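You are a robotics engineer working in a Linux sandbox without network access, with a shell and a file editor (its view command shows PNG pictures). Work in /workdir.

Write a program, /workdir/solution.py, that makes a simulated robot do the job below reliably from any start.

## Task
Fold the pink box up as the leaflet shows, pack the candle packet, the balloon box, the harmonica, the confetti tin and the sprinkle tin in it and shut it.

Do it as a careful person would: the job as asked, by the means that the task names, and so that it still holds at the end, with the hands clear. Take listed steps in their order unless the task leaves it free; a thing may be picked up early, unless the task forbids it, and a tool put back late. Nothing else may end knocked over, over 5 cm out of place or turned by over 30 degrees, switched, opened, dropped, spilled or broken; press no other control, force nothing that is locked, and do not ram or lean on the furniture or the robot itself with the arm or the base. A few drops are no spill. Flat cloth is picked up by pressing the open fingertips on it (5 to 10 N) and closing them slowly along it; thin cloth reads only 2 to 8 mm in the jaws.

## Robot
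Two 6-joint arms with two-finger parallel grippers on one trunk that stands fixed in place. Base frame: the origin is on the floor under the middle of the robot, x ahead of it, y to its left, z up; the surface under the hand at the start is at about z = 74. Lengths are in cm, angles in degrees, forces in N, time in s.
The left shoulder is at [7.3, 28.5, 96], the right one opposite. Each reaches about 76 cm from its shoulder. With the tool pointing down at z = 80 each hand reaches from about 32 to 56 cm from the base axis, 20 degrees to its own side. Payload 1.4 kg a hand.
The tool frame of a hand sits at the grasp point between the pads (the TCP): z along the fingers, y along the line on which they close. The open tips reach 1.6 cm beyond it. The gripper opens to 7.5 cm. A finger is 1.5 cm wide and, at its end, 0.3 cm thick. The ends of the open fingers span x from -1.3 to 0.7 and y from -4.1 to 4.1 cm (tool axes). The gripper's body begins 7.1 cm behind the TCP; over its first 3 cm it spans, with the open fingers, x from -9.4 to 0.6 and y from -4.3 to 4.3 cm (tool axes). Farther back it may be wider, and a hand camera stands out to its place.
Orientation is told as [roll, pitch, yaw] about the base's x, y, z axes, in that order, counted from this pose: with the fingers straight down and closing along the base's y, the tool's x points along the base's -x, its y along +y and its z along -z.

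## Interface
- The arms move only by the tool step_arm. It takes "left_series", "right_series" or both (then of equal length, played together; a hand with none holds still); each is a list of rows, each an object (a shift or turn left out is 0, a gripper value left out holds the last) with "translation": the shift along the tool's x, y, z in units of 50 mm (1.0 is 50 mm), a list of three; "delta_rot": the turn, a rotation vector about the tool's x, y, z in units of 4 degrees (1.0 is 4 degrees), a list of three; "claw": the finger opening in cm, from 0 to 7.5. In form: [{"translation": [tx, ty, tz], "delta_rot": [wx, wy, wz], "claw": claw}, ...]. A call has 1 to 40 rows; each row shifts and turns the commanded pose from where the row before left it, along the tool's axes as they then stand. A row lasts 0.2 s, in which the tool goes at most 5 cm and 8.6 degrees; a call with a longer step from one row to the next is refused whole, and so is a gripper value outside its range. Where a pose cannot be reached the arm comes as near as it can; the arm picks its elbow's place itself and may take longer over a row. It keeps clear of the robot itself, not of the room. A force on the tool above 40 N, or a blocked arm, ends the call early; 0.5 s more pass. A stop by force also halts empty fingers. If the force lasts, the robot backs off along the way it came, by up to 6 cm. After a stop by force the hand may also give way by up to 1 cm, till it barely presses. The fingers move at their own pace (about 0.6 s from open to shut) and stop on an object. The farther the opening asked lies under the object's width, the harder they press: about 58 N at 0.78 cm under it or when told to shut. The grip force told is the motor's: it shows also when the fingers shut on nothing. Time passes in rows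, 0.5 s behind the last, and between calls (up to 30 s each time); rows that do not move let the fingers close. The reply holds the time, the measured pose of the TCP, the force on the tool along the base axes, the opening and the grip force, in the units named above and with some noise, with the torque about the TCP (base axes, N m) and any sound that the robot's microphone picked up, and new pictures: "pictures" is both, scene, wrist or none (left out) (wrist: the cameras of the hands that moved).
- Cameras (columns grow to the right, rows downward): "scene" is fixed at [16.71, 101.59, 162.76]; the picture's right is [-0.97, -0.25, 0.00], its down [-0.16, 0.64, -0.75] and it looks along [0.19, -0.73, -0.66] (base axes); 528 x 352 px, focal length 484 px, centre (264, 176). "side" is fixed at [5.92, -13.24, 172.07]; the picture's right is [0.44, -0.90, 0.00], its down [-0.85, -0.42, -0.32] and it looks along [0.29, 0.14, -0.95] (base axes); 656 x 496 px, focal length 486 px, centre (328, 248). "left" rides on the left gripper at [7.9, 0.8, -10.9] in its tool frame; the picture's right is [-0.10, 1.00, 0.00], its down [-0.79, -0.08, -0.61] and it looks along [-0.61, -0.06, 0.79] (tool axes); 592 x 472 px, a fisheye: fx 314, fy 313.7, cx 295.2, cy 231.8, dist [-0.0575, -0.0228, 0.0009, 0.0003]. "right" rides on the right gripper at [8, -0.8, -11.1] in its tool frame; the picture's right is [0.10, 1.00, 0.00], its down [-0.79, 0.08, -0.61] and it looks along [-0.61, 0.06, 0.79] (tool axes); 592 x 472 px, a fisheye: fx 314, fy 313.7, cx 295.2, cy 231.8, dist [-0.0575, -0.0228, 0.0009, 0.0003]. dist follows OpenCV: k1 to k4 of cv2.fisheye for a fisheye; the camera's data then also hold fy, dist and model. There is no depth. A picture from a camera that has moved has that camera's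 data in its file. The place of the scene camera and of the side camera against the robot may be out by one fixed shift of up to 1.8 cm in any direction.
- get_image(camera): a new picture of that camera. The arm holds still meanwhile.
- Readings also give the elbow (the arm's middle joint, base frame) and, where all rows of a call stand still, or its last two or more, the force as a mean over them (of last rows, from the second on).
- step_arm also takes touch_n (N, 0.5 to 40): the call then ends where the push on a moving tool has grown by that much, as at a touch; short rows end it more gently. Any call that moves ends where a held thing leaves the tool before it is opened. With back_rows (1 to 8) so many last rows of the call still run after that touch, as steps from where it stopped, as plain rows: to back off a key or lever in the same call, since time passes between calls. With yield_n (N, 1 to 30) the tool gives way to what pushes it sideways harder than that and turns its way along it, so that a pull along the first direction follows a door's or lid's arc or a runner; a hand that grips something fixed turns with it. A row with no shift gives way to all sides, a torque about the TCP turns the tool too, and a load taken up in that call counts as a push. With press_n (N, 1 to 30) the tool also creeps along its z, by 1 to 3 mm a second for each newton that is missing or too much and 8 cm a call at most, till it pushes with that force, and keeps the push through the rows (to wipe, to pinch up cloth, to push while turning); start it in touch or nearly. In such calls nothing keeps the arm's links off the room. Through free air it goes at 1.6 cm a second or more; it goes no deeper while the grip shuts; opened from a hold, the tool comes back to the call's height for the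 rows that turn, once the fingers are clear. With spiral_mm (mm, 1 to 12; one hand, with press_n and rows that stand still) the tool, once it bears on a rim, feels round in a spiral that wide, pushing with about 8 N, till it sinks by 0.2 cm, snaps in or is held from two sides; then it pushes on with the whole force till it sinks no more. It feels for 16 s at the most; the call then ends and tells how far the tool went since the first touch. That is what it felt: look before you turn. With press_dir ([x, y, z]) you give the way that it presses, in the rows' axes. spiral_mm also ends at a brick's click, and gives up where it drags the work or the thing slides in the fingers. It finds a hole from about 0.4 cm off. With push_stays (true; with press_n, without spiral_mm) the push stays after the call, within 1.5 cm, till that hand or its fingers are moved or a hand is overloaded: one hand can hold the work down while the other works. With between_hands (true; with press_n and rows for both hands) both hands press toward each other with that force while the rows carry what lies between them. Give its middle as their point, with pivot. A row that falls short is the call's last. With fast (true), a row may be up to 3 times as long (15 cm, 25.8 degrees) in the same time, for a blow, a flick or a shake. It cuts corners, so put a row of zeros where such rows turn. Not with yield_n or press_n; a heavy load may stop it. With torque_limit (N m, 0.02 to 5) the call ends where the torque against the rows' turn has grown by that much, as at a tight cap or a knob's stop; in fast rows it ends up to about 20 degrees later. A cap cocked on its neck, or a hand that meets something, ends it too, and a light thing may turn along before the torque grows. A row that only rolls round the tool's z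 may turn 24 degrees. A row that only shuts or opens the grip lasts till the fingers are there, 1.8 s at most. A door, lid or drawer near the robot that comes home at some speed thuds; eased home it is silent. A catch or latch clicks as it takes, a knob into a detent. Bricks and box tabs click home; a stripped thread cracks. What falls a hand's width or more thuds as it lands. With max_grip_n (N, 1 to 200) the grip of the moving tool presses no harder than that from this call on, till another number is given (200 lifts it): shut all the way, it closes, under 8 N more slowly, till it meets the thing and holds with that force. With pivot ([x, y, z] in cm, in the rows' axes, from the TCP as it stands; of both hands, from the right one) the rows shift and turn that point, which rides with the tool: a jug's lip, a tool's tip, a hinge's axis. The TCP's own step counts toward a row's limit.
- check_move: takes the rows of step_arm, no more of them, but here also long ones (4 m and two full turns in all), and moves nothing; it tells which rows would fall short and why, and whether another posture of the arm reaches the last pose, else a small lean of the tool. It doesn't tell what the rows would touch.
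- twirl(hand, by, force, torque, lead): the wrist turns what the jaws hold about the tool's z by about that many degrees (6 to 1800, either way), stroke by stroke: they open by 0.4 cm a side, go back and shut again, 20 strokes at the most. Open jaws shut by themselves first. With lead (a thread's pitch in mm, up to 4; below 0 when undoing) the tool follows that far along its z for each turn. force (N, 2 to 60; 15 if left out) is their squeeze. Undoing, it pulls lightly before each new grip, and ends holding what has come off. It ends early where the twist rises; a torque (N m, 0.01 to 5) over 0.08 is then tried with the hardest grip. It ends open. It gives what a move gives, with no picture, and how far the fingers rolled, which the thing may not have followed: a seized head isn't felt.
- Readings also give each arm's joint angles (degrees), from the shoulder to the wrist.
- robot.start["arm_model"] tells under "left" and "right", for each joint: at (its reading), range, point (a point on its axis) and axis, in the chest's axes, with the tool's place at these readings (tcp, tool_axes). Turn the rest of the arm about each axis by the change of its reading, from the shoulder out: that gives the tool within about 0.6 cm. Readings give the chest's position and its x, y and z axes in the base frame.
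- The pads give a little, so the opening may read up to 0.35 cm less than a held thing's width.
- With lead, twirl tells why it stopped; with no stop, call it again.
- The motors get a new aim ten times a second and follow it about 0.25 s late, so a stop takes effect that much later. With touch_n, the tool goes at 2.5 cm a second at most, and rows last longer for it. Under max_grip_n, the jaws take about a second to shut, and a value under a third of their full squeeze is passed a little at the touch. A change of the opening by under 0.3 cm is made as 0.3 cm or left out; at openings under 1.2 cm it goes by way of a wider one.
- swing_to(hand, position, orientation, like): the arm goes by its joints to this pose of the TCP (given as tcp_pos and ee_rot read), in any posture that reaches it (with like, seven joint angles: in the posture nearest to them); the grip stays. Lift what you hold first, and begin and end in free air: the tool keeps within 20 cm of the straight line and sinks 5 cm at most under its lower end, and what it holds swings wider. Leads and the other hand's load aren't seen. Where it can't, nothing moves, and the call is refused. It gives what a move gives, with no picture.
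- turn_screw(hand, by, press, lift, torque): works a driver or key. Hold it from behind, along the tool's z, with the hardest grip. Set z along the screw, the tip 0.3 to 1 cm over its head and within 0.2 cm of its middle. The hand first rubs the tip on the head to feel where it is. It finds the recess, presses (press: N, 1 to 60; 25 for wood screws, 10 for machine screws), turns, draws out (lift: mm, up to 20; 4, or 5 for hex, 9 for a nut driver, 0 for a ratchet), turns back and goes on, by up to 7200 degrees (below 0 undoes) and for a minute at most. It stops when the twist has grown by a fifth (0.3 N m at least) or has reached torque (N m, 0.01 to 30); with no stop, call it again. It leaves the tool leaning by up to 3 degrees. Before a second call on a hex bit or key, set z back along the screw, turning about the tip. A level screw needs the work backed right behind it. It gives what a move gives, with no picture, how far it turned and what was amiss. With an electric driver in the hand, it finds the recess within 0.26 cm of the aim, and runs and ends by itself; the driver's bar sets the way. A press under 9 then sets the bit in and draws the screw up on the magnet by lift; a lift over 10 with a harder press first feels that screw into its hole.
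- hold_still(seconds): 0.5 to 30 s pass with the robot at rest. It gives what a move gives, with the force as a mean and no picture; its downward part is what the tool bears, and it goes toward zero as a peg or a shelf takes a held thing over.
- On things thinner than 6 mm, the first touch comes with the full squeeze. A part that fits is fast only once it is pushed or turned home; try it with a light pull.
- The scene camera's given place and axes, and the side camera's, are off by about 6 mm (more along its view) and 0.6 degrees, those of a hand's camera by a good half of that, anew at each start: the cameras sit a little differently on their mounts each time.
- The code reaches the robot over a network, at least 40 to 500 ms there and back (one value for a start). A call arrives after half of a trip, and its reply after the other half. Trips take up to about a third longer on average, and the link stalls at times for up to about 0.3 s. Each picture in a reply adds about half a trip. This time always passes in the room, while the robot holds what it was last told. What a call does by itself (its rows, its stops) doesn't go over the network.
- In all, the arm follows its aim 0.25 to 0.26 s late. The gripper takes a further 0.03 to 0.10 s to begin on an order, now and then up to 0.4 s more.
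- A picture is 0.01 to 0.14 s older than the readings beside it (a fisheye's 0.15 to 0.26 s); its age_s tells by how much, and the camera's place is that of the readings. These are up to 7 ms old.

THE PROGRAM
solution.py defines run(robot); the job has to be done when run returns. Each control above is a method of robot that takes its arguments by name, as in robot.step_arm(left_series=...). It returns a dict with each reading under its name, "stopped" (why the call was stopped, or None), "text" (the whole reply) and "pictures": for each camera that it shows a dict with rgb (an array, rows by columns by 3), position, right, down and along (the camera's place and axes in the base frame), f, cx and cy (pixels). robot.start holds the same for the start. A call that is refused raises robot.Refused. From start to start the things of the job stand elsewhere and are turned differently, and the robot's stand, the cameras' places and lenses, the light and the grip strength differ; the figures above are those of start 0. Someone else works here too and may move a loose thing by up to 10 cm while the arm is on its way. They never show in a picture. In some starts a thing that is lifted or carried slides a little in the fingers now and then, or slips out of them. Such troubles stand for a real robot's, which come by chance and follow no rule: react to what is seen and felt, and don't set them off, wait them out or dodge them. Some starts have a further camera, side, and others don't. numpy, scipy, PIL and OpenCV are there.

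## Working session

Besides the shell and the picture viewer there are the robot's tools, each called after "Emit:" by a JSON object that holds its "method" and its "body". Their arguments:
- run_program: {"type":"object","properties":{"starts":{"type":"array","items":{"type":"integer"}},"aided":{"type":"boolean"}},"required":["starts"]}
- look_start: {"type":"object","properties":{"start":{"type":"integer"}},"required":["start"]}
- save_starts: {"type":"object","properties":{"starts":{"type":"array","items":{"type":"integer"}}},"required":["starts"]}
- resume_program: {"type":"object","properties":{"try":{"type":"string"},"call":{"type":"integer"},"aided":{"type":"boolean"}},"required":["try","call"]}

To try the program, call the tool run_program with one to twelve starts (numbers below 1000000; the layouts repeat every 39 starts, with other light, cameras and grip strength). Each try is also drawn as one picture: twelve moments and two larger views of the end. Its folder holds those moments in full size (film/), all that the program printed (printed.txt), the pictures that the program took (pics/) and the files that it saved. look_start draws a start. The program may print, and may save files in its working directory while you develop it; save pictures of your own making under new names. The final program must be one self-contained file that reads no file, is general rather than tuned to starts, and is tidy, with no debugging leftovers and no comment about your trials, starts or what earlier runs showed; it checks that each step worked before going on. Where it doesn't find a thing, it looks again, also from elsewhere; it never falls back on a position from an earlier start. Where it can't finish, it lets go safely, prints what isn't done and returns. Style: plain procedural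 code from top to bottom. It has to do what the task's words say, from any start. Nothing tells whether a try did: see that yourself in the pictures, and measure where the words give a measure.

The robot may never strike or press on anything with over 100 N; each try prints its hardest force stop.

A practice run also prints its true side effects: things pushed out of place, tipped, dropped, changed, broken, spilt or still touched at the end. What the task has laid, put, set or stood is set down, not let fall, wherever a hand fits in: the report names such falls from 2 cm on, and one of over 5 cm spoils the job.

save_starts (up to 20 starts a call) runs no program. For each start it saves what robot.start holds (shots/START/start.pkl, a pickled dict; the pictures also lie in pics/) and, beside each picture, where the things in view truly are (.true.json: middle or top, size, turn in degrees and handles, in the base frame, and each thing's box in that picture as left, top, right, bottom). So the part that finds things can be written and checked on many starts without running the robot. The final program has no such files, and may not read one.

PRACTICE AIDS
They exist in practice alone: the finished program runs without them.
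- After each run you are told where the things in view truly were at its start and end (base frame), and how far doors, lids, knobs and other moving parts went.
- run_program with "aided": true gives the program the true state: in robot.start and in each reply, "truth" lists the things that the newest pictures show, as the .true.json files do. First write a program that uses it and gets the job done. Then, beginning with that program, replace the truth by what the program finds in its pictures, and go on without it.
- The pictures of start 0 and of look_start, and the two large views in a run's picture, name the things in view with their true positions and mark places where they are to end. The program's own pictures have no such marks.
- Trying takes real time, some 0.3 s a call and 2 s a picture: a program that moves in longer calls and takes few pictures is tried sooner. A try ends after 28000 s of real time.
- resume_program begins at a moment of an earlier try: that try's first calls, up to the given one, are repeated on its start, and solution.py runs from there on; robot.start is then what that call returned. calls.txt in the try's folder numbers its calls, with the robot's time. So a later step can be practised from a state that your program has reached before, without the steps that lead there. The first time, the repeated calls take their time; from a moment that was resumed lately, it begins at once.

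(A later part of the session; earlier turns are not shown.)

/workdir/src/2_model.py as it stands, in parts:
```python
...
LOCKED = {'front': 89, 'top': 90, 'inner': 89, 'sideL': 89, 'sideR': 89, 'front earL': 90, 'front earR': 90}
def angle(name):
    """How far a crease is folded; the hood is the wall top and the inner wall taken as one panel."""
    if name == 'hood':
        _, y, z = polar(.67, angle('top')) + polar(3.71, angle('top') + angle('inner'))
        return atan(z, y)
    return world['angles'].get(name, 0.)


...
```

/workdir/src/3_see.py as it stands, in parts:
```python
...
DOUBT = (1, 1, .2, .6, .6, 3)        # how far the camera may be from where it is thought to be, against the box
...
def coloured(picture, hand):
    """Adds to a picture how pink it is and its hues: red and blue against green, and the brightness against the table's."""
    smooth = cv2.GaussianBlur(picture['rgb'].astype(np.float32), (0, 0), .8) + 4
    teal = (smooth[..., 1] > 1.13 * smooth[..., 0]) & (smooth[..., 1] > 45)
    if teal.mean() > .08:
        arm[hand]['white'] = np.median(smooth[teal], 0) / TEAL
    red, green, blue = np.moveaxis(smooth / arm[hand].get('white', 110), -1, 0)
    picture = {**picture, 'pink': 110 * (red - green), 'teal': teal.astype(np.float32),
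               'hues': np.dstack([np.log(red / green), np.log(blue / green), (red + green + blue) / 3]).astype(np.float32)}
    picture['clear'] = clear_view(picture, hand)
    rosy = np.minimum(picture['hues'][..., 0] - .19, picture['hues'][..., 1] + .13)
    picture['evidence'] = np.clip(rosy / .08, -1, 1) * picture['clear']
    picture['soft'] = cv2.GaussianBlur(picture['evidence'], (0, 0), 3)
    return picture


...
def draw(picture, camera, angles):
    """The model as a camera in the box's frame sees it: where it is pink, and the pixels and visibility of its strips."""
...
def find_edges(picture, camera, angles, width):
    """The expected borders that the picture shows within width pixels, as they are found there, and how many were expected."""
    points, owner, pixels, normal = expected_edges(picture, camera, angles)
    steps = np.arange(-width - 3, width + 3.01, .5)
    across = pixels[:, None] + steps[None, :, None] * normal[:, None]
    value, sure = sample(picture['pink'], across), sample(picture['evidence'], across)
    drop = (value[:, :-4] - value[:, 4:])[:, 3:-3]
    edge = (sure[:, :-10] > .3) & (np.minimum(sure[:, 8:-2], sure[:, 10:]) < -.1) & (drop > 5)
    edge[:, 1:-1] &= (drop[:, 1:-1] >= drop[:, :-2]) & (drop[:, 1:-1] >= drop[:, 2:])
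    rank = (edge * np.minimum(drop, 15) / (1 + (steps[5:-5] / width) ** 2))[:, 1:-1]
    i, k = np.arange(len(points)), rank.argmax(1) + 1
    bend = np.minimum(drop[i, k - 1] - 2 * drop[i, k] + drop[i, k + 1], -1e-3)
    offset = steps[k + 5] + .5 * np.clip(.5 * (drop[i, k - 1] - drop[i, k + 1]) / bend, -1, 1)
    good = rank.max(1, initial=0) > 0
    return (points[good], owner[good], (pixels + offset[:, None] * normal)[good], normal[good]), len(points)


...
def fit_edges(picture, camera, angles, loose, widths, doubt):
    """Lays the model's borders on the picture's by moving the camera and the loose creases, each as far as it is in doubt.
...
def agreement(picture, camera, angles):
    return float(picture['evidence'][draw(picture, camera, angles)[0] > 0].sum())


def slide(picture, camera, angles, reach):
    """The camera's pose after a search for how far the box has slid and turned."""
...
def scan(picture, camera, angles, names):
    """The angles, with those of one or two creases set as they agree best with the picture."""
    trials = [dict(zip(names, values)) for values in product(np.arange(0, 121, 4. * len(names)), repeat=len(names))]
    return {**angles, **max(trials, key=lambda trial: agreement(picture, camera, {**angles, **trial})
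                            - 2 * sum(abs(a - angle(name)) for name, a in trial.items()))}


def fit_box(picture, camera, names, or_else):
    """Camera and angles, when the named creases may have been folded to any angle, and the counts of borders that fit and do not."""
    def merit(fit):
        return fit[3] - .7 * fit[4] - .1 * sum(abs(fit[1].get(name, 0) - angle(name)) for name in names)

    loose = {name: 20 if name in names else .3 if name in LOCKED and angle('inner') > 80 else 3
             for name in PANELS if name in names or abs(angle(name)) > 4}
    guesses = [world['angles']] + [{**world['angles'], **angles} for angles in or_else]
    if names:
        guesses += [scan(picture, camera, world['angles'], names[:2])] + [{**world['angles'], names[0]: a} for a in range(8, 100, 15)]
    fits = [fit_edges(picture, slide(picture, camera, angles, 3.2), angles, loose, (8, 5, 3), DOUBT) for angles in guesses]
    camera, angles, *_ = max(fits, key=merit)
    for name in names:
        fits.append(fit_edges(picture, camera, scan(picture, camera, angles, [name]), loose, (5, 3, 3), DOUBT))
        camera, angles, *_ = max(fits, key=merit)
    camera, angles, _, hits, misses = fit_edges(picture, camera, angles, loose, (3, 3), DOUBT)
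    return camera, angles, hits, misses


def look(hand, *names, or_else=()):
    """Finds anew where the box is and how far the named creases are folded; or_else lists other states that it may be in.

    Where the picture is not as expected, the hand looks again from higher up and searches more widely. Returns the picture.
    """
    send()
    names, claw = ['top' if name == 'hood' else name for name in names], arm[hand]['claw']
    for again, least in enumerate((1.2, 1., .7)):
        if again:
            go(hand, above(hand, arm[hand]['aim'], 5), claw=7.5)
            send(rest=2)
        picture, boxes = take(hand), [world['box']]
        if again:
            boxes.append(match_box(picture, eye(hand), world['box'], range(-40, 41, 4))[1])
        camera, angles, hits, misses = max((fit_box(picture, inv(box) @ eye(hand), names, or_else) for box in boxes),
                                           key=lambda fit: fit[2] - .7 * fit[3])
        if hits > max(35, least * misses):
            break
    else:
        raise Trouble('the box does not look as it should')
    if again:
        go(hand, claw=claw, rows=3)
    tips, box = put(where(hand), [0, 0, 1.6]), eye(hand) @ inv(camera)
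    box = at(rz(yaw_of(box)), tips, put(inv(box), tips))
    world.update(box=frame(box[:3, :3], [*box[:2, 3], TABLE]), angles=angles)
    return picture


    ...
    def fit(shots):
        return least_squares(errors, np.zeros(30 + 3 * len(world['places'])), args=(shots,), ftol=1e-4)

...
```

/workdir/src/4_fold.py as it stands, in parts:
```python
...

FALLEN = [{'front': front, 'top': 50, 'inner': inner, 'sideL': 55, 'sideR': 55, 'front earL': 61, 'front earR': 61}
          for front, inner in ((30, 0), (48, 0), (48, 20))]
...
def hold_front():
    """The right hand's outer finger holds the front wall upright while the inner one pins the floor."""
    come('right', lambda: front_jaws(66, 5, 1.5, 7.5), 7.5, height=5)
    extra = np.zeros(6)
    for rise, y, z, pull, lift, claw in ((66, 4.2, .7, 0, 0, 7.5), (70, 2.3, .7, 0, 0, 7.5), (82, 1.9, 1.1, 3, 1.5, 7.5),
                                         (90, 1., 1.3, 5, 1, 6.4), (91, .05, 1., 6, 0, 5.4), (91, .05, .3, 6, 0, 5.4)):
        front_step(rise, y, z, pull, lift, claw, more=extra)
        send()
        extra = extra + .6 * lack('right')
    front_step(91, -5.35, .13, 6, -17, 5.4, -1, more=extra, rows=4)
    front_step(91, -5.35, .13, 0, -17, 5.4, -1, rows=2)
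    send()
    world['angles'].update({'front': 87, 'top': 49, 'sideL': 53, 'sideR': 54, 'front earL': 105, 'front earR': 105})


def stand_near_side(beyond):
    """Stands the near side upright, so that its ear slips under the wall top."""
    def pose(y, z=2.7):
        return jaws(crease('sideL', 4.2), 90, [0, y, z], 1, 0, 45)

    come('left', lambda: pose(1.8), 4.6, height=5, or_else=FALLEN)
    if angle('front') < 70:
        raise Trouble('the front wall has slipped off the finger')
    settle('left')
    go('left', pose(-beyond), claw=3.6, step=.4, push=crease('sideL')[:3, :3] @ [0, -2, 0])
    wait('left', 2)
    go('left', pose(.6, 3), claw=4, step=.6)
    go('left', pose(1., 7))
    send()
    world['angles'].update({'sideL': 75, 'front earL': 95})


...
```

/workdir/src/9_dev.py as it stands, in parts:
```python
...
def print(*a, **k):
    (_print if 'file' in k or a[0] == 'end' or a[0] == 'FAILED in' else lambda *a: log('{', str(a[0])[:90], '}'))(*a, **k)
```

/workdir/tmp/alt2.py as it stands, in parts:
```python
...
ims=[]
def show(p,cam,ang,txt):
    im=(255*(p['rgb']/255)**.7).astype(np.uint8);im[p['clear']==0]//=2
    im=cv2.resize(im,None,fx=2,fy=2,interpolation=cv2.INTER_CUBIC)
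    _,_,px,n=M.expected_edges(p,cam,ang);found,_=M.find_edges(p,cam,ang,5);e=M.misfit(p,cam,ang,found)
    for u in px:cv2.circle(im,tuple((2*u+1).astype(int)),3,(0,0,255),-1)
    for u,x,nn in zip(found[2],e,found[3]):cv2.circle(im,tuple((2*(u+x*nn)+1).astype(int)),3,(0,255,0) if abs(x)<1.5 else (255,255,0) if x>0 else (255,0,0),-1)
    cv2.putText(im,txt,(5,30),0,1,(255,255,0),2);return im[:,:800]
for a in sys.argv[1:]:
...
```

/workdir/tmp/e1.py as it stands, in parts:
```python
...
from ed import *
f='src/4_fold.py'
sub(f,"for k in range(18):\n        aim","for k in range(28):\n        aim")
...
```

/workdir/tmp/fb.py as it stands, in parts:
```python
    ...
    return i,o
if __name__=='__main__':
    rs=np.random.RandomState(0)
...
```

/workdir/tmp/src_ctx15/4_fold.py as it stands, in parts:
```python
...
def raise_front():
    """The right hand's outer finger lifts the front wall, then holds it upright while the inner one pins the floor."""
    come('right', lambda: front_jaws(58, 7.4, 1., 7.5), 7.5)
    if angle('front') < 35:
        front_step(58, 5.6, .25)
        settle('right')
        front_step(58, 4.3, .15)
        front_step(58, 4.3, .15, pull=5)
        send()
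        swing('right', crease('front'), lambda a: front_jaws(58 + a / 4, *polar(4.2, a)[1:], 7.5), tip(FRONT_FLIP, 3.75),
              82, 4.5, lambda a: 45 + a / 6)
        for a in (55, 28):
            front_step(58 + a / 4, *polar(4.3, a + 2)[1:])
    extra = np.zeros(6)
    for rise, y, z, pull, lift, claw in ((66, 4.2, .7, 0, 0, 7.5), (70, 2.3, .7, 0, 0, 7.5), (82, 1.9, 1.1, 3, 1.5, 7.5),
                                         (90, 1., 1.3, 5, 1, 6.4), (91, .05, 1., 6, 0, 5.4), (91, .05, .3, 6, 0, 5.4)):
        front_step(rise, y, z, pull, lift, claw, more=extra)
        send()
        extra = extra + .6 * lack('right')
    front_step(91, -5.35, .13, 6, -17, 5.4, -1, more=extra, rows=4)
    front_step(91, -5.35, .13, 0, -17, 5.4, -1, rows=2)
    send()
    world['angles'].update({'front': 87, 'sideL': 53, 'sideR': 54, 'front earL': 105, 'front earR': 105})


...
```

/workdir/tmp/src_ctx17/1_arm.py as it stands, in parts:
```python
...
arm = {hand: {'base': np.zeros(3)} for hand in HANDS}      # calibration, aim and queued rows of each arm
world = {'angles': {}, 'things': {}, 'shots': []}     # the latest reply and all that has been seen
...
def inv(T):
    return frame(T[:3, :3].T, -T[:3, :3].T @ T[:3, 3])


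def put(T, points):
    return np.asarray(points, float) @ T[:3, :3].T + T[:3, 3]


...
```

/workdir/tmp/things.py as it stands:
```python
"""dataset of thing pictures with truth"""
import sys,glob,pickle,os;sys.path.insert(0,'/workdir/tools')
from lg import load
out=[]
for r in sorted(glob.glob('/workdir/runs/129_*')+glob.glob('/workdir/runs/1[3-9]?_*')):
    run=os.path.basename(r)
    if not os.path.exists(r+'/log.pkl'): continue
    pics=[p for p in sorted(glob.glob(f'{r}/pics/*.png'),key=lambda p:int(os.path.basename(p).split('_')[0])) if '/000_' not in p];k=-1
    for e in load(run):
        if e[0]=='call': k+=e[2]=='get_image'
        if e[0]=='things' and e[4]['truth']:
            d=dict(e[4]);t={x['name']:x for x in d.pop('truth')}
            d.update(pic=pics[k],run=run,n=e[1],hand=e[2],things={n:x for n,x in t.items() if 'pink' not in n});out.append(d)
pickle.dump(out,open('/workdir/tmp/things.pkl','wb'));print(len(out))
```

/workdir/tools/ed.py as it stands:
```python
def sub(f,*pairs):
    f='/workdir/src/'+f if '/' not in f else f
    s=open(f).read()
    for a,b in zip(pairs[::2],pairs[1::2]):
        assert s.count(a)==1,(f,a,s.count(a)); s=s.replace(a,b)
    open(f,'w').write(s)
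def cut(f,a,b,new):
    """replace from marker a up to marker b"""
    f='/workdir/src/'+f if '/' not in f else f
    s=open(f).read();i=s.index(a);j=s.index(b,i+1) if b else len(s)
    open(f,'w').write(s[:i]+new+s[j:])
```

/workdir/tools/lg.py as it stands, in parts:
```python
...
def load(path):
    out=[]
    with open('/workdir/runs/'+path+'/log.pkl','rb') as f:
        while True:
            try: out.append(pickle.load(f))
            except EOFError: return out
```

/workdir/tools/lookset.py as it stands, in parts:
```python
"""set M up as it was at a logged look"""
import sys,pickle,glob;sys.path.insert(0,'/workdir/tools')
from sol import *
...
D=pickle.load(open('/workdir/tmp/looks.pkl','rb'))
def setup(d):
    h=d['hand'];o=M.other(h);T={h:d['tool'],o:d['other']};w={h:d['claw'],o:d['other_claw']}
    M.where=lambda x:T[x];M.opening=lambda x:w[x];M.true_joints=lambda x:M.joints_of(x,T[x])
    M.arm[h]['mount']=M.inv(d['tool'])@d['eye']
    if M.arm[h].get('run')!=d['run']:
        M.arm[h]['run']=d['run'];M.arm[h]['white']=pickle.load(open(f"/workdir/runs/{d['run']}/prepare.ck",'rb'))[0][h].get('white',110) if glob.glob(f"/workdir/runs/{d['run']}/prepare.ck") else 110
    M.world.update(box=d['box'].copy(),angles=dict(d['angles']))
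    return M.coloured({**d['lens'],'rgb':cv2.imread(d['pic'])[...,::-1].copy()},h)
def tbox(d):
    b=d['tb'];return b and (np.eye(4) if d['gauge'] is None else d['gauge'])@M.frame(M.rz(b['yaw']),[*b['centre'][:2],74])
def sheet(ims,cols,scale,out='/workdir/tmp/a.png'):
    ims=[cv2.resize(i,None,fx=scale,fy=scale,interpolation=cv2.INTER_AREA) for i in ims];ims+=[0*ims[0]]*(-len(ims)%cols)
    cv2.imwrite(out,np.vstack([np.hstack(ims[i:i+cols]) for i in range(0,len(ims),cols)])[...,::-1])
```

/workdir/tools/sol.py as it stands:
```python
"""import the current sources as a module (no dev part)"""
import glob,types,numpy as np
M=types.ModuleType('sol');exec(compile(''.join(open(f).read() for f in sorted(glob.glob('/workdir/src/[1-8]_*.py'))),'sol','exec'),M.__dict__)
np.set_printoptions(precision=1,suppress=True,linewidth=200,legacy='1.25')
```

```bash
cd /workdir && export OMP_NUM_THREADS=1 OPENBLAS_NUM_THREADS=1 && python - <<'EOF'
import sys; sys.path.insert(0,'tools')
from ed import *
cut('3_see.py',"def fit_box(","def look(",'''def fit_box(picture, camera, names, or_else):
    """Camera and angles, when the named creases may have been folded to any angle, and the counts of borders that fit and do not."""
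    def add_fit(camera, angles, widths):
        camera, angles, _, hits, misses = fit_edges(picture, camera, angles, loose, widths, DOUBT)
        changes = {name: abs(a - angle(name)) for name, a in angles.items()}
        surprise = .1 * sum(changes.pop(name) for name in names) + 15 * any(by > 20 for by in changes.values())
        fits.append((hits - .7 * misses + .02 * agreement(picture, camera, angles) - surprise, camera, angles))

    def best():
        return max(fits, key=lambda fit: fit[0])[1:]

    loose = {name: 20 if name in names else .3 if name in LOCKED and angle('inner') > 80 else 3
             for name in PANELS if name in names or abs(angle(name)) > 4}
    states, guesses, fits = [{**world['angles'], **angles} for angles in ({}, *or_else)], [], []
    if names:
        guesses = [scan(picture, camera, world['angles'], names[:2])] + [{**world['angles'], names[0]: a} for a in range(8, 100, 15)]
    for angles in states + guesses:
        add_fit(slide(picture, camera, angles, 3.2), angles, (8, 5, 3))
    for name in names:
        add_fit(best()[0], scan(picture, *best(), [name]), (5, 3, 3))
    for angles in states:
        add_fit(best()[0], angles, (5, 3, 3))
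    camera, angles, _, hits, misses = fit_edges(picture, *best(), loose, (3, 3), DOUBT)
    return camera, angles, hits, misses


''')
sub('4_fold.py',"height=5, or_else=FALLEN)","height=5, or_else=[{'front': 48, 'front earL': 61, 'front earR': 61}])",
"{'front': 87, 'top': 49, 'sideL': 53,","{'front': 87, 'sideL': 53,")
EOF
cat > tmp/fb3.py <<'EOF'
"""the real fit_box on the logged looks of chosen kinds"""
import sys; sys.path.insert(0,'/workdir/tools')
from lookset import *
from multiprocessing import Pool
def one(i):
    d=D[i];p=setup(d);names=['top' if n=='hood' else n for n in d['names']];alt=d['or_else']
    if d['angles'].get('front')==87 and alt: alt=[{'front':48,'front earL':61,'front earR':61}];M.world['angles']['top']=45
    c,an,h,m=M.fit_box(p,M.inv(d['box'])@d['eye'],names,alt)
    keys=set(names)|({'front','inner','lid','back'} if alt else set());B=tbox(d);tips=M.put(d['tool'],[0,0,1.6])
    e=0 if B is None else np.linalg.norm((M.put(c@M.inv(d['eye']),tips)-M.put(M.inv(B),tips))[:2])
    return i,max([abs(an.get(n,0)-d['true'].get(n,0)) for n in keys]+[0]),e,h,m
if __name__=='__main__':
    I=[i for i,d in enumerate(D) if d['run']>='129' and d.get('real') and eval(sys.argv[1])]
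    with Pool(2) as P:R=P.map(one,I,4)
    print(len(R),np.percentile([r[1] for r in R],[50,90,99]),np.percentile([10*r[2] for r in R],[50,90,99]))
    for i,ea,e,h,m in R:
        if ea>12 or e>1 or h<1.2*m: print(f"{D[i]['run'][1:3]}/{D[i]['run'][9:]}:{D[i]['n']}{''.join(D[i]['names'])}({ea:.0f},{e:.1f},{h}/{m})",end=' ')
EOF
time python tmp/fb3.py "d['or_else'] or d['run'] in('130_start57','130_start83','131_start74')"
```

```text
449 [ 0.9  4.5 27.1] [2.  3.5 5.5]
29/44:272(52,0.4,244/76) 29/44:285(20,0.3,398/48) 29/44:298(54,0.1,296/30) 29/48:286(21,0.2,259/68) 29/48:300(40,0.2,128/63) 29/48:357(17,0.2,279/20) 29/48:364(16,0.2,301/16) 29/48:388(46,0.2,304/33) 29/48:407(33,0.3,158/63) 30/57:441(0,0.2,191/188) 31/74:59sideL(0,0.1,117/141) 31/74:64sideL(1,0.1,94/102) 31/74:70sideL(0,0.1,98/103) 31/74:75sideL(1,0.0,93/84) 31/74:366(0,0.5,197/190) 
real	2m25.670s
user	4m39.273s
sys	0m3.379s
```

```bash
cd /workdir && export OMP_NUM_THREADS=1 OPENBLAS_NUM_THREADS=1 && cat > tmp/alt3.py <<'EOF'
import sys; sys.path.insert(0,'/workdir/tools')
from lookset import *
exec(open('/workdir/tmp/alt2.py').read().split('for a in sys')[0])
for a in sys.argv[1:]:
    r,n=a.split(':');d=[d for d in D if d['run']==r and d['n']==int(n)][0];p=setup(d);cam=M.inv(d['box'])@d['eye']
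    c,an,h,m=M.fit_box(p,cam,['top' if n=='hood' else n for n in d['names']],d['or_else'])
    ims.append(show(p,c,an,f'{a} {h}/{m}'))
sheet(ims,min(3,len(ims)),.55)
EOF
sed -i 's/return im\[:,:800\]/return im[:800,150:1050]/; s/(5,30),0,1,(255,255,0),2);ret/(155,30),0,1,(255,255,0),2);ret/' tmp/alt2.py; python tmp/alt3.py 131_start74:59 131_start74:366 130_start57:441
```

```text
(no output)
```

View /workdir/tmp/a.png

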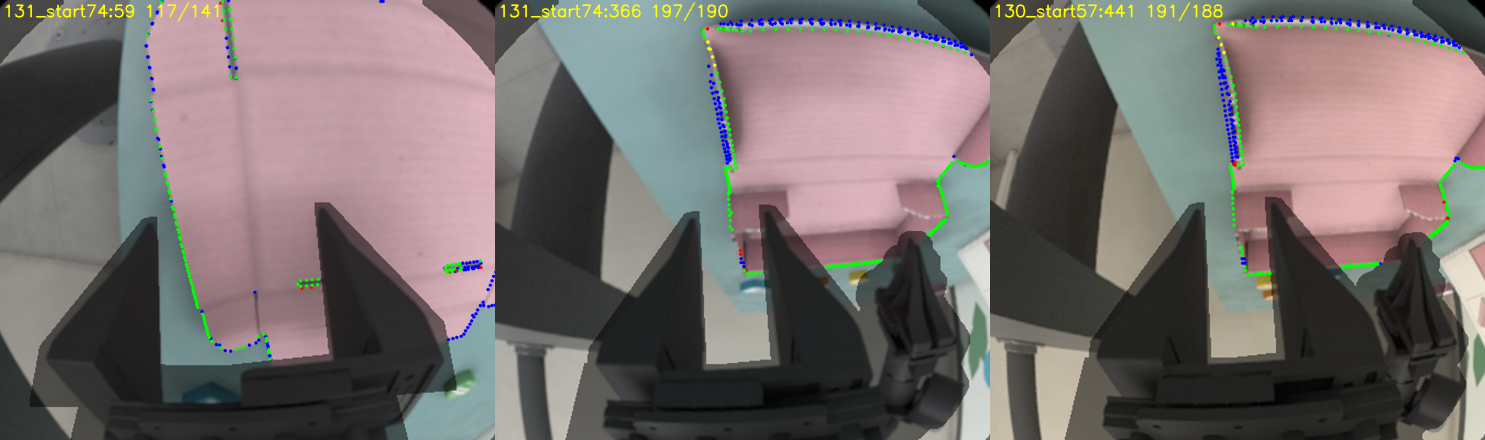

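```bash
cd /workdir && export OMP_NUM_THREADS=1 OPENBLAS_NUM_THREADS=1 && cat > tmp/h1.py <<'EOF'
import sys; sys.path.insert(0,'/workdir/tools')
from lookset import *
from multiprocessing import Pool
def one(i):
    d=D[i];p=setup(d);B=tbox(d)
    if B is None: return None
    m=M.draw(p,M.inv(B)@d['eye'],d['true'])[0];k=np.ones((25,25),np.uint8)
    ins=(cv2.erode(m,k)>0)&(p['clear']>0);out=(cv2.dilate(m,k)==0)&(cv2.dilate(m,np.ones((70,70),np.uint8))>0)&(p['clear']>0)
    if ins.sum()<2000: return None
    f=lambda s:np.c_[p['hues'][s],p['rgb'][s].max(1)][::40]
    return i,f(ins),f(out)
if __name__=='__main__':
    I=[i for i,d in enumerate(D) if d['run']>='123' and d.get('real')][::5]
    with Pool(2) as P:R=[r for r in P.map(one,I,8) if r]
    pickle.dump(R,open('tmp/h1.pkl','wb'));np.set_printoptions(precision=2)
    w=sorted((np.percentile(r[1][:,0],10),r[0],np.median(r[1],0)) for r in R)
    for x,i,m in w[:14]: print('%.2f'%x,D[i]['run'],D[i]['n'],m)
    A=np.concatenate([r[1] for r in R]);O=np.concatenate([r[2] for r in R])
    for lo,hi in((0,60),(60,120),(120,170),(170,200),(200,220),(220,240),(240,256)):
        a=A[(A[:,3]>=lo)&(A[:,3]<hi)];o=O[(O[:,3]>=lo)&(O[:,3]<hi)&(O[:,1]>-.13)]
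        if len(a)>5 and len(o)>5: print(lo,len(a),np.percentile(a[:,0],[1,5,50]),np.percentile(a[:,1],[1,50]),'out',len(o),np.percentile(o[:,0],[50,80,90,97]))
EOF
time python tmp/h1.py
```

```text
-0.18 131_start65 463 [  0.3    0.01   1.2  220.  ]
-0.14 130_start55 487 [  0.32   0.     1.03 158.  ]
-0.12 129_start53 473 [  0.37   0.02   1.05 142.  ]
-0.11 131_start67 534 [  0.32  -0.     1.03 133.  ]
-0.10 131_start75 476 [  0.31  -0.     1.11 158.  ]
-0.09 130_start83 483 [  0.31  -0.     1.05 161.  ]
-0.08 123_start52 500 [  0.33  -0.     1.07 154.  ]
-0.07 130_start89 617 [  0.32  -0.     0.98 150.  ]
-0.06 123_start40 471 [  0.34  -0.     0.97 142.  ]
-0.06 129_start88 561 [  0.33  -0.01   1.01 138.  ]
-0.06 129_start51 496 [  0.31   0.     1.04 136.  ]
-0.04 130_start61 486 [  0.31   0.     1.01 170.  ]
-0.04 131_start68 459 [  0.34   0.     1.08 160.  ]
-0.01 131_start70 573 [  0.35   0.01   1.04 151.  ]
0 3454 [-0.32 -0.11  0.31] [-0.77 -0.04] out 11263 [-0.01  0.03  0.04  0.07]
60 48840 [-0.03  0.27  0.36] [-0.26  0.01] out 121610 [-0.24 -0.2  -0.17  0.03]
120 298270 [0.25 0.27 0.32] [-0.02  0.01] out 107949 [-0.25 -0.2  -0.06  0.04]
170 356661 [0.25 0.26 0.3 ] [-0.01  0.01] out 6104 [0.01 0.04 0.09 0.38]
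200 142575 [0.24 0.26 0.3 ] [-0.01  0.01] out 2606 [0.01 0.03 0.05 0.08]
220 37862 [0.01 0.24 0.29] [-0.36  0.01] out 1607 [0.01 0.03 0.04 0.06]
240 5472 [-0.05 -0.02  0.26] [-0.42  0.01] out 353 [-0.03  0.    0.01  0.02]
real	0m15.531s
user	0m26.058s
sys	0m2.754s
```

```bash
cd /workdir && export OMP_NUM_THREADS=1 OPENBLAS_NUM_THREADS=1 && python - <<'EOF'
import sys; sys.path.insert(0,'/workdir/tools')
from lookset import *
np.set_printoptions(precision=2)
R=pickle.load(open('tmp/h1.pkl','rb'));by={}
for i,a,o in R:
    if D[i]['step'] in('raise_sides','crease_lid','crease_hood'): by.setdefault(D[i]['run'],[]).append(np.percentile(a[:,0],[10,50]))
for r,v in sorted(by.items(),key=lambda x:np.min(x[1],0)[0])[:8]: print(r,np.min(v,0),np.median(v,0))
d=[d for d in D if d['run']=='131_start74' and d['n']==59][0];p=setup(d)
print(M.arm['left']['white'])
for v in (60,150,250): 
    row=p['hues'][v,:,0];u=np.argmax(row[190:]>.15)+190;print(v,u,row[u-4:u+12],p['rgb'][v,u+8])
print(p['hues'][200,300],p['rgb'][200,300])
EOF
```

```text
131_start65 [0.21 0.23] [0.29 0.3 ]
123_start39 [0.24 0.25] [0.28 0.3 ]
129_start43 [0.24 0.25] [0.29 0.3 ]
123_start49 [0.24 0.26] [0.3  0.31]
123_start62 [0.24 0.26] [0.29 0.3 ]
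129_start48 [0.24 0.26] [0.29 0.3 ]
129_start46 [0.24 0.25] [0.28 0.29]
130_start87 [0.25 0.26] [0.29 0.3 ]
[132.32 126.67 133.88]
60 212 [-0.18 -0.12 -0.02  0.08  0.15  0.2   0.22  0.23  0.24  0.24  0.24  0.24  0.24  0.24  0.24  0.25] [180 134 143]
150 225 [-0.21 -0.12 -0.    0.1   0.17  0.21  0.24  0.25  0.25  0.25  0.25  0.25  0.25  0.25  0.25  0.25] [177 131 141]
250 248 [-0.26 -0.17 -0.04  0.09  0.18  0.24  0.27  0.28  0.28  0.28  0.28  0.28  0.28  0.28  0.28  0.28] [126  90  97]
[0.27 0.01 0.87] [132  96 102]
```

```bash
cd /workdir && export OMP_NUM_THREADS=1 OPENBLAS_NUM_THREADS=1 && sed -i "s/    print(len(R),np.percentile/    print('q',np.percentile([100*r[3]\/(r[3]+r[4]) for r in R],[0,2,10,50]),len(R),np.percentile/" tmp/fb3.py && SEL="i%22==0 or d['run'] in('131_start74','131_start65') and i%3==0 or (d['run'],d['n']) in[('131_start74',n) for n in(59,64,70,366)]+[('130_start57',441)]" && python tmp/fb3.py "$SEL"; echo; cp src/3_see.py tmp/3_see.keep; sed -i 's/edge = (sure\[:, :-10\] > .3)/edge = (sure[:, :-10] > -.25)/' src/3_see.py; python tmp/fb3.py "$SEL"; echo; cp tmp/3_see.keep src/3_see.py; sed -i "s/\[..., 0\] - .19,/[..., 0] - .16,/" src/3_see.py;  python tmp/fb3.py "$SEL"; cp tmp/3_see.keep src/3_see.py
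```

```text
q [35.4 50.5 73.7 86.4] 207 [ 0.4  2.1 10.3] [2.2 4.2 7.1]
29/48:357(17,0.2,279/20) 30/57:441(0,0.2,191/188) 31/65:110sideL(0,0.4,67/122) 31/73:529(0,0.1,132/126) 31/74:59sideL(0,0.1,117/141) 31/74:64sideL(1,0.1,94/102) 31/74:70sideL(0,0.1,98/103) 31/74:366(0,0.5,197/190) 
q [50.3 64.  78.  87.6] 207 [ 0.4  1.8 10. ] [2.2 4.2 7.1]
29/48:357(17,0.2,281/18) 31/74:366(0,0.5,191/189) 
q [51.5 62.5 77.1 86. ] 207 [ 0.3  2.  10.5] [2.2 4.2 7.1]
29/48:357(17,0.2,279/20) 30/57:441(0,0.2,192/168) 31/73:529(0,0.1,139/122) 31/74:366(0,0.4,195/184) 
```

```bash
cd /workdir && sed -i 's/edge = (sure\[:, :-10\] > .3)/edge = (sure[:, :-10] > -.25)/' src/3_see.py && python tools/build.py final && python tools/flake.py | grep -v "unused local"
```

```text
unused globals ['run']
long []
```

Emit:
{"method": "run_program", "body": {"starts": [222,111,98,106,41,47,54,69,71,78,79,128], "aided": false}}

```text
start 222: the program ran to its end; ended at 1493 s after 556 calls; force stops 0; side effects: bd box front is still touched; bd box inner is still touched; picture: runs/132_start222/film.png
truly, at the start (base frame, cm): pink box middle [52.2, 7.9, 74.1], turned -31.0 degrees; candle packet middle [40.2, -17.9, 74.8], turned -82.0 degrees; pink box inside top [52.3, 8.1, 74.3], turned -31.0 degrees; balloon box middle [54.1, -18.9, 74.9], turned -130.0 degrees; harmonica middle [35.4, -6.2, 74.8], turned -176.0 degrees; confetti tin middle [35.1, -25.1, 74.8], turned -19.0 degrees; sprinkle tin middle [42.3, -30.7, 74.9], turned 160.0 degrees; pink box left front ear middle [37.8, 6.3, 74.1], turned to 0.0 degrees (shut 90.0, open 0.0); pink box left side middle [42.2, 13.8, 74.1], turned to 0.0 degrees (shut 90.0, open 0.0); pink box front wall middle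 [47.8, 0.5, 74.1], turned to -0.0 degrees (shut 90.0, open 0.0); pink box wall top middle [46.7, -1.5, 74.1], turned to -0.0 degrees (shut 90.0, open 0.0); pink box left back ear middle [46.6, 21.2, 74.1], turned to 0.0 degrees (shut 90.0, open 0.0); pink box inner wall middle [45.5, -3.4, 74.1], turned to 0.0 degrees (shut 90.0, open 0.0); pink box back wall middle [56.6, 15.3, 74.1], turned to -0.0 degrees (shut 90.0, open 0.0); pink box left lid wing middle [51.8, 28.0, 74.1], turned to 0.0 degrees (shut 90.0, open 0.0); pink box right front ear middle [57.7, -5.5, 74.1], turned to 0.0 degrees (shut 90.0, open 0.0)
truly, at the end (base frame, cm): pink box middle [33.7, -32.8, 89.7], turned -18.0 degrees; candle packet middle [40.2, -17.9, 74.8], turned -82.0 degrees; pink box inside top [33.8, -32.6, 89.9], turned -18.0 degrees; balloon box middle [54.1, -18.9, 74.9], turned -130.0 degrees; harmonica middle [52.2, -27.7, 74.8], turned -179.0 degrees; confetti tin middle [35.1, -25.1, 74.8], turned -19.0 degrees; sprinkle tin middle [42.3, -30.7, 74.9], turned 160.0 degrees; pink box inner wall middle [33.4, -38.1, 92.5], turned to 104.2 degrees (shut 90.0, open 0.0); pink box front wall middle [32.7, -39.3, 92.0], turned to 88.4 degrees (shut 90.0, open 0.0); pink box wall top middle [33.7, -39.3, 93.9], turned to 49.1 degrees (shut 90.0, open 0.0); pink box left front ear middle [26.6, -36.9, 95.4], turned to 89.3 degrees (shut 90.0, open 0.0); pink box right front ear middle [39.1, -41.1, 88.7], turned to 89.3 degrees (shut 90.0, open 0.0); pink box left side middle [26.3, -30.2, 95.9], turned to 85.3 degrees (shut 90.0, open 0.0); pink box right side middle [42.9, -35.7, 87.0], turned to 85.3 degrees (shut 90.0, open 0.0); pink box back wall middle [36.1, -24.5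, 89.1], turned to -0.2 degrees (shut 90.0, open 0.0); pink box left back ear middle [28.7, -22.0, 95.3], turned to 0.0 degrees (shut 90.0, open 0.0)
truly, parts that move: pink box left front ear turns from 90 (shut) to 0 (open) degrees: 0 at the start, 0 to 115.7 on the way, 89.3 at the end; pink box left side turns from 90 (shut) to 0 (open) degrees: 0 at the start, 0 to 88.8 on the way, 85.3 at the end; pink box front wall turns from 90 (shut) to 0 (open) degrees: -0 at the start, -0 to 91.3 on the way, 88.4 at the end; pink box wall top turns from 90 (shut) to 0 (open) degrees: -0 at the start, -0 to 74.7 on the way, 49.1 at the end; pink box left back ear turns from 90 (shut) to 0 (open) degrees: 0 at the start, 0 to 0 on the way, 0 at the end; pink box inner wall turns from 90 (shut) to 0 (open) degrees: 0 at the start, -2.5 to 124.2 on the way, 104.2 at the end; pink box back wall turns from 90 (shut) to 0 (open) degrees: -0 at the start, -1.3 to 1.4 on the way, -0.2 at the end; pink box left lid wing turns from 90 (shut) to 0 (open) degrees: 0 at the start, 0 to 0.1 on the way, 0.1 at the end
locking the front wall: the doubled wall is not between the fingers
locking the front wall: the doubled wall is not between the fingers
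locking the front wall: the tabs have not caught
locking the front wall: the doubled wall is not between the fingers
Not done: locking the front wall

start 111: the program ran to its end; ended at 1514 s after 582 calls; force stops 0; side effects: none; picture: runs/132_start111/film.png
truly, at the start (base frame, cm): pink box middle [46.0, 4.4, 74.1], turned -6.0 degrees; candle packet middle [47.9, -18.8, 74.8], turned 176.0 degrees; pink box inside top [46.0, 4.6, 74.3], turned -6.0 degrees; balloon box middle [60.4, -28.7, 74.9], turned 13.0 degrees; harmonica middle [61.9, -12.5, 74.8], turned 174.0 degrees; confetti tin middle [63.1, -5.4, 74.8], turned -173.0 degrees; sprinkle tin middle [72.1, -8.4, 74.9], turned 31.0 degrees; pink box inner wall middle [44.6, -8.7, 74.1], turned to 0.0 degrees (shut 90.0, open 0.0); pink box left front ear middle [33.5, -3.0, 74.1], turned to 0.0 degrees (shut 90.0, open 0.0); pink box wall top middle [44.8, -6.5, 74.1], turned to -0.0 degrees (shut 90.0, open 0.0); pink box lid flap middle [48.6, 28.7, 74.1], turned to 0.0 degrees (shut 90.0, open 0.0); pink box front wall middle [45.0, -4.2, 74.1], turned to -0.0 degrees (shut 90.0, open 0.0); pink box left lid wing middle [37.2, 22.4, 74.1], turned to 0.0 degrees (shut 90.0, open 0.0); pink box lid middle [47.8, 21.0, 74.1], turned to -0.0 degrees (shut 90.0, open 0.0); pink box left side middle [34.4, 5.6, 74.1], turned to 0.0 degrees (shut 90.0, open 0.0); pink box right front ear middle [56.6, -5.5, 74.1], turned to 0.0 degrees (shut 90.0, open 0.0)
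truly, at the end (base frame, cm): pink box middle [42.9, 1.7, 74.1], turned 11.0 degrees; candle packet middle [46.7, 0.6, 75.1], turned 102.0 degrees; pink box inside top [42.9, 1.9, 74.3], turned 11.0 degrees; balloon box middle [37.3, 2.5, 75.2], turned 11.0 degrees; harmonica middle [39.3, -1.9, 75.1], turned -169.0 degrees; confetti tin middle [46.9, 5.9, 75.1], turned -63.0 degrees; sprinkle tin middle [42.3, 5.1, 75.2], turned 13.0 degrees; pink box back wall middle [41.6, 8.3, 76.1], turned to 87.0 degrees (shut 90.0, open 0.0); pink box left back ear middle [34.4, 6.5, 76.1], turned to 89.4 degrees (shut 90.0, open 0.0); pink box left front ear middle [37.0, -5.9, 76.1], turned to 89.5 degrees (shut 90.0, open 0.0); pink box right back ear middle [49.0, 9.3, 76.1], turned to 89.3 degrees (shut 90.0, open 0.0); pink box wall top middle [44.1, -4.6, 78.1], turned to 90.5 degrees (shut 90.0, open 0.0); pink box front wall middle [44.2, -4.9, 76.1], turned to 89.2 degrees (shut 90.0, open 0.0); pink box lid middle [42.8, 2.4, 77.7], turned to 96.1 degrees (shut 90.0, open 0.0); pink box inner wall middle [44.0, -4.2, 76.1], turned to 88.4 degrees (shut 90.0, open 0.0); pink box lid flap middle [43.9, -3.7, 75.9], turned to 83.3 degrees (shut 90.0, open 0.0)
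truly, parts that move: pink box inner wall turns from 90 (shut) to 0 (open) degrees: 0 at the start, -3.6 to 108.5 on the way, 88.4 at the end; pink box left front ear turns from 90 (shut) to 0 (open) degrees: 0 at the start, 0 to 113.9 on the way, 89.5 at the end; pink box wall top turns from 90 (shut) to 0 (open) degrees: -0 at the start, -0 to 96.7 on the way, 90.5 at the end; pink box lid flap turns from 90 (shut) to 0 (open) degrees: 0 at the start, 0 to 107.3 on the way, 83.3 at the end; pink box front wall turns from 90 (shut) to 0 (open) degrees: -0 at the start, -0 to 91 on the way, 89.2 at the end; pink box left lid wing turns from 90 (shut) to 0 (open) degrees: 0 at the start, 0 to 91.7 on the way, 88.7 at the end; pink box lid turns from 90 (shut) to 0 (open) degrees: -0 at the start, -1 to 96.1 on the way, 96.1 at the end; pink box left side turns from 90 (shut) to 0 (open) degrees: 0 at the start, 0 to 94.9 on the way, 89.7 at the end
clearing the table: the confetti tin is not between the fingers

start 98: the program ran to its end; ended at 1457 s after 565 calls; force stops 2, the hardest at 40 N; side effects: none; picture: runs/132_start98/film.png
truly, at the start (base frame, cm): pink box middle [37.0, 20.3, 74.1], turned 32.0 degrees; candle packet middle [32.1, -18.1, 74.8], turned -56.0 degrees; pink box inside top [36.9, 20.4, 74.3], turned 32.0 degrees; balloon box middle [25.5, -6.0, 74.9], turned 143.0 degrees; harmonica middle [35.0, -2.4, 74.8], turned -72.0 degrees; confetti tin middle [23.6, 3.2, 74.8], turned -116.0 degrees; sprinkle tin middle [50.3, -3.1, 74.9], turned -93.0 degrees; pink box left side middle [27.1, 14.1, 74.1], turned to 0.0 degrees (shut 90.0, open 0.0); pink box left front ear middle [31.7, 6.7, 74.1], turned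 to 0.0 degrees (shut 90.0, open 0.0); pink box front wall middle [41.5, 13.0, 74.1], turned to -0.0 degrees (shut 90.0, open 0.0); pink box left back ear middle [22.6, 21.4, 74.1], turned to 0.0 degrees (shut 90.0, open 0.0); pink box wall top middle [42.7, 11.0, 74.1], turned to -0.0 degrees (shut 90.0, open 0.0); pink box inner wall middle [43.9, 9.1, 74.1], turned to 0.0 degrees (shut 90.0, open 0.0); pink box back wall middle [32.4, 27.6, 74.1], turned to -0.0 degrees (shut 90.0, open 0.0); pink box left lid wing middle [18.9, 29.1, 74.1], turned to 0.0 degrees (shut 90.0, open 0.0); pink box right side middle [46.8, 26.4, 74.1], turned to 0.0 degrees (shut 90.0, open 0.0)
truly, at the end (base frame, cm): pink box middle [40.3, 2.4, 74.1], turned 9.0 degrees; candle packet middle [44.7, 1.1, 75.1], turned -82.0 degrees; pink box inside top [40.3, 2.6, 74.3], turned 9.0 degrees; balloon box middle [34.5, 3.2, 75.2], turned 99.0 degrees; harmonica middle [36.8, -0.9, 75.1], turned -171.0 degrees; confetti tin middle [44.4, 6.5, 75.1], turned 174.0 degrees; sprinkle tin middle [39.9, 5.6, 75.2], turned -59.0 degrees; pink box back wall middle [39.2, 9.1, 76.1], turned to 87.0 degrees (shut 90.0, open 0.0); pink box left back ear middle [31.9, 7.5, 76.1], turned to 89.3 degrees (shut 90.0, open 0.0); pink box right back ear middle [46.6, 9.9, 76.1], turned to 89.3 degrees (shut 90.0, open 0.0); pink box left front ear middle [34.2, -5.0, 76.1], turned to 89.5 degrees (shut 90.0, open 0.0); pink box wall top middle [41.3, -3.8, 78.1], turned to 89.8 degrees (shut 90.0, open 0.0); pink box lid middle [40.2, 3.1, 77.7], turned to 96.0 degrees (shut 90.0, open 0.0); pink box front wall middle [41.4, -4.2, 76.1], turned to 89.2 degrees (shut 90.0, open 0.0); pink box inner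 wall middle [41.3, -3.4, 76.1], turned to 89.2 degrees (shut 90.0, open 0.0); pink box left lid wing middle [31.1, 1.4, 76.3], turned to 88.6 degrees (shut 90.0, open 0.0)
truly, parts that move: pink box left side turns from 90 (shut) to 0 (open) degrees: 0 at the start, 0 to 89.7 on the way, 89.7 at the end; pink box left front ear turns from 90 (shut) to 0 (open) degrees: 0 at the start, 0 to 103.9 on the way, 89.5 at the end; pink box front wall turns from 90 (shut) to 0 (open) degrees: -0 at the start, -0 to 90.6 on the way, 89.2 at the end; pink box left back ear turns from 90 (shut) to 0 (open) degrees: 0 at the start, 0 to 172 on the way, 89.3 at the end; pink box wall top turns from 90 (shut) to 0 (open) degrees: -0 at the start, -0 to 90 on the way, 89.8 at the end; pink box inner wall turns from 90 (shut) to 0 (open) degrees: 0 at the start, -3.2 to 110.2 on the way, 89.2 at the end; pink box back wall turns from 90 (shut) to 0 (open) degrees: -0 at the start, -0.1 to 90.7 on the way, 87 at the end; pink box left lid wing turns from 90 (shut) to 0 (open) degrees: 0 at the start, 0 to 91.1 on the way, 88.6 at the end
folding the sideR: stopped in row 14 (left hand): the force on the tool passed its limit at 40 N (the readings are from after the stop); the commanded pose is now the measured one
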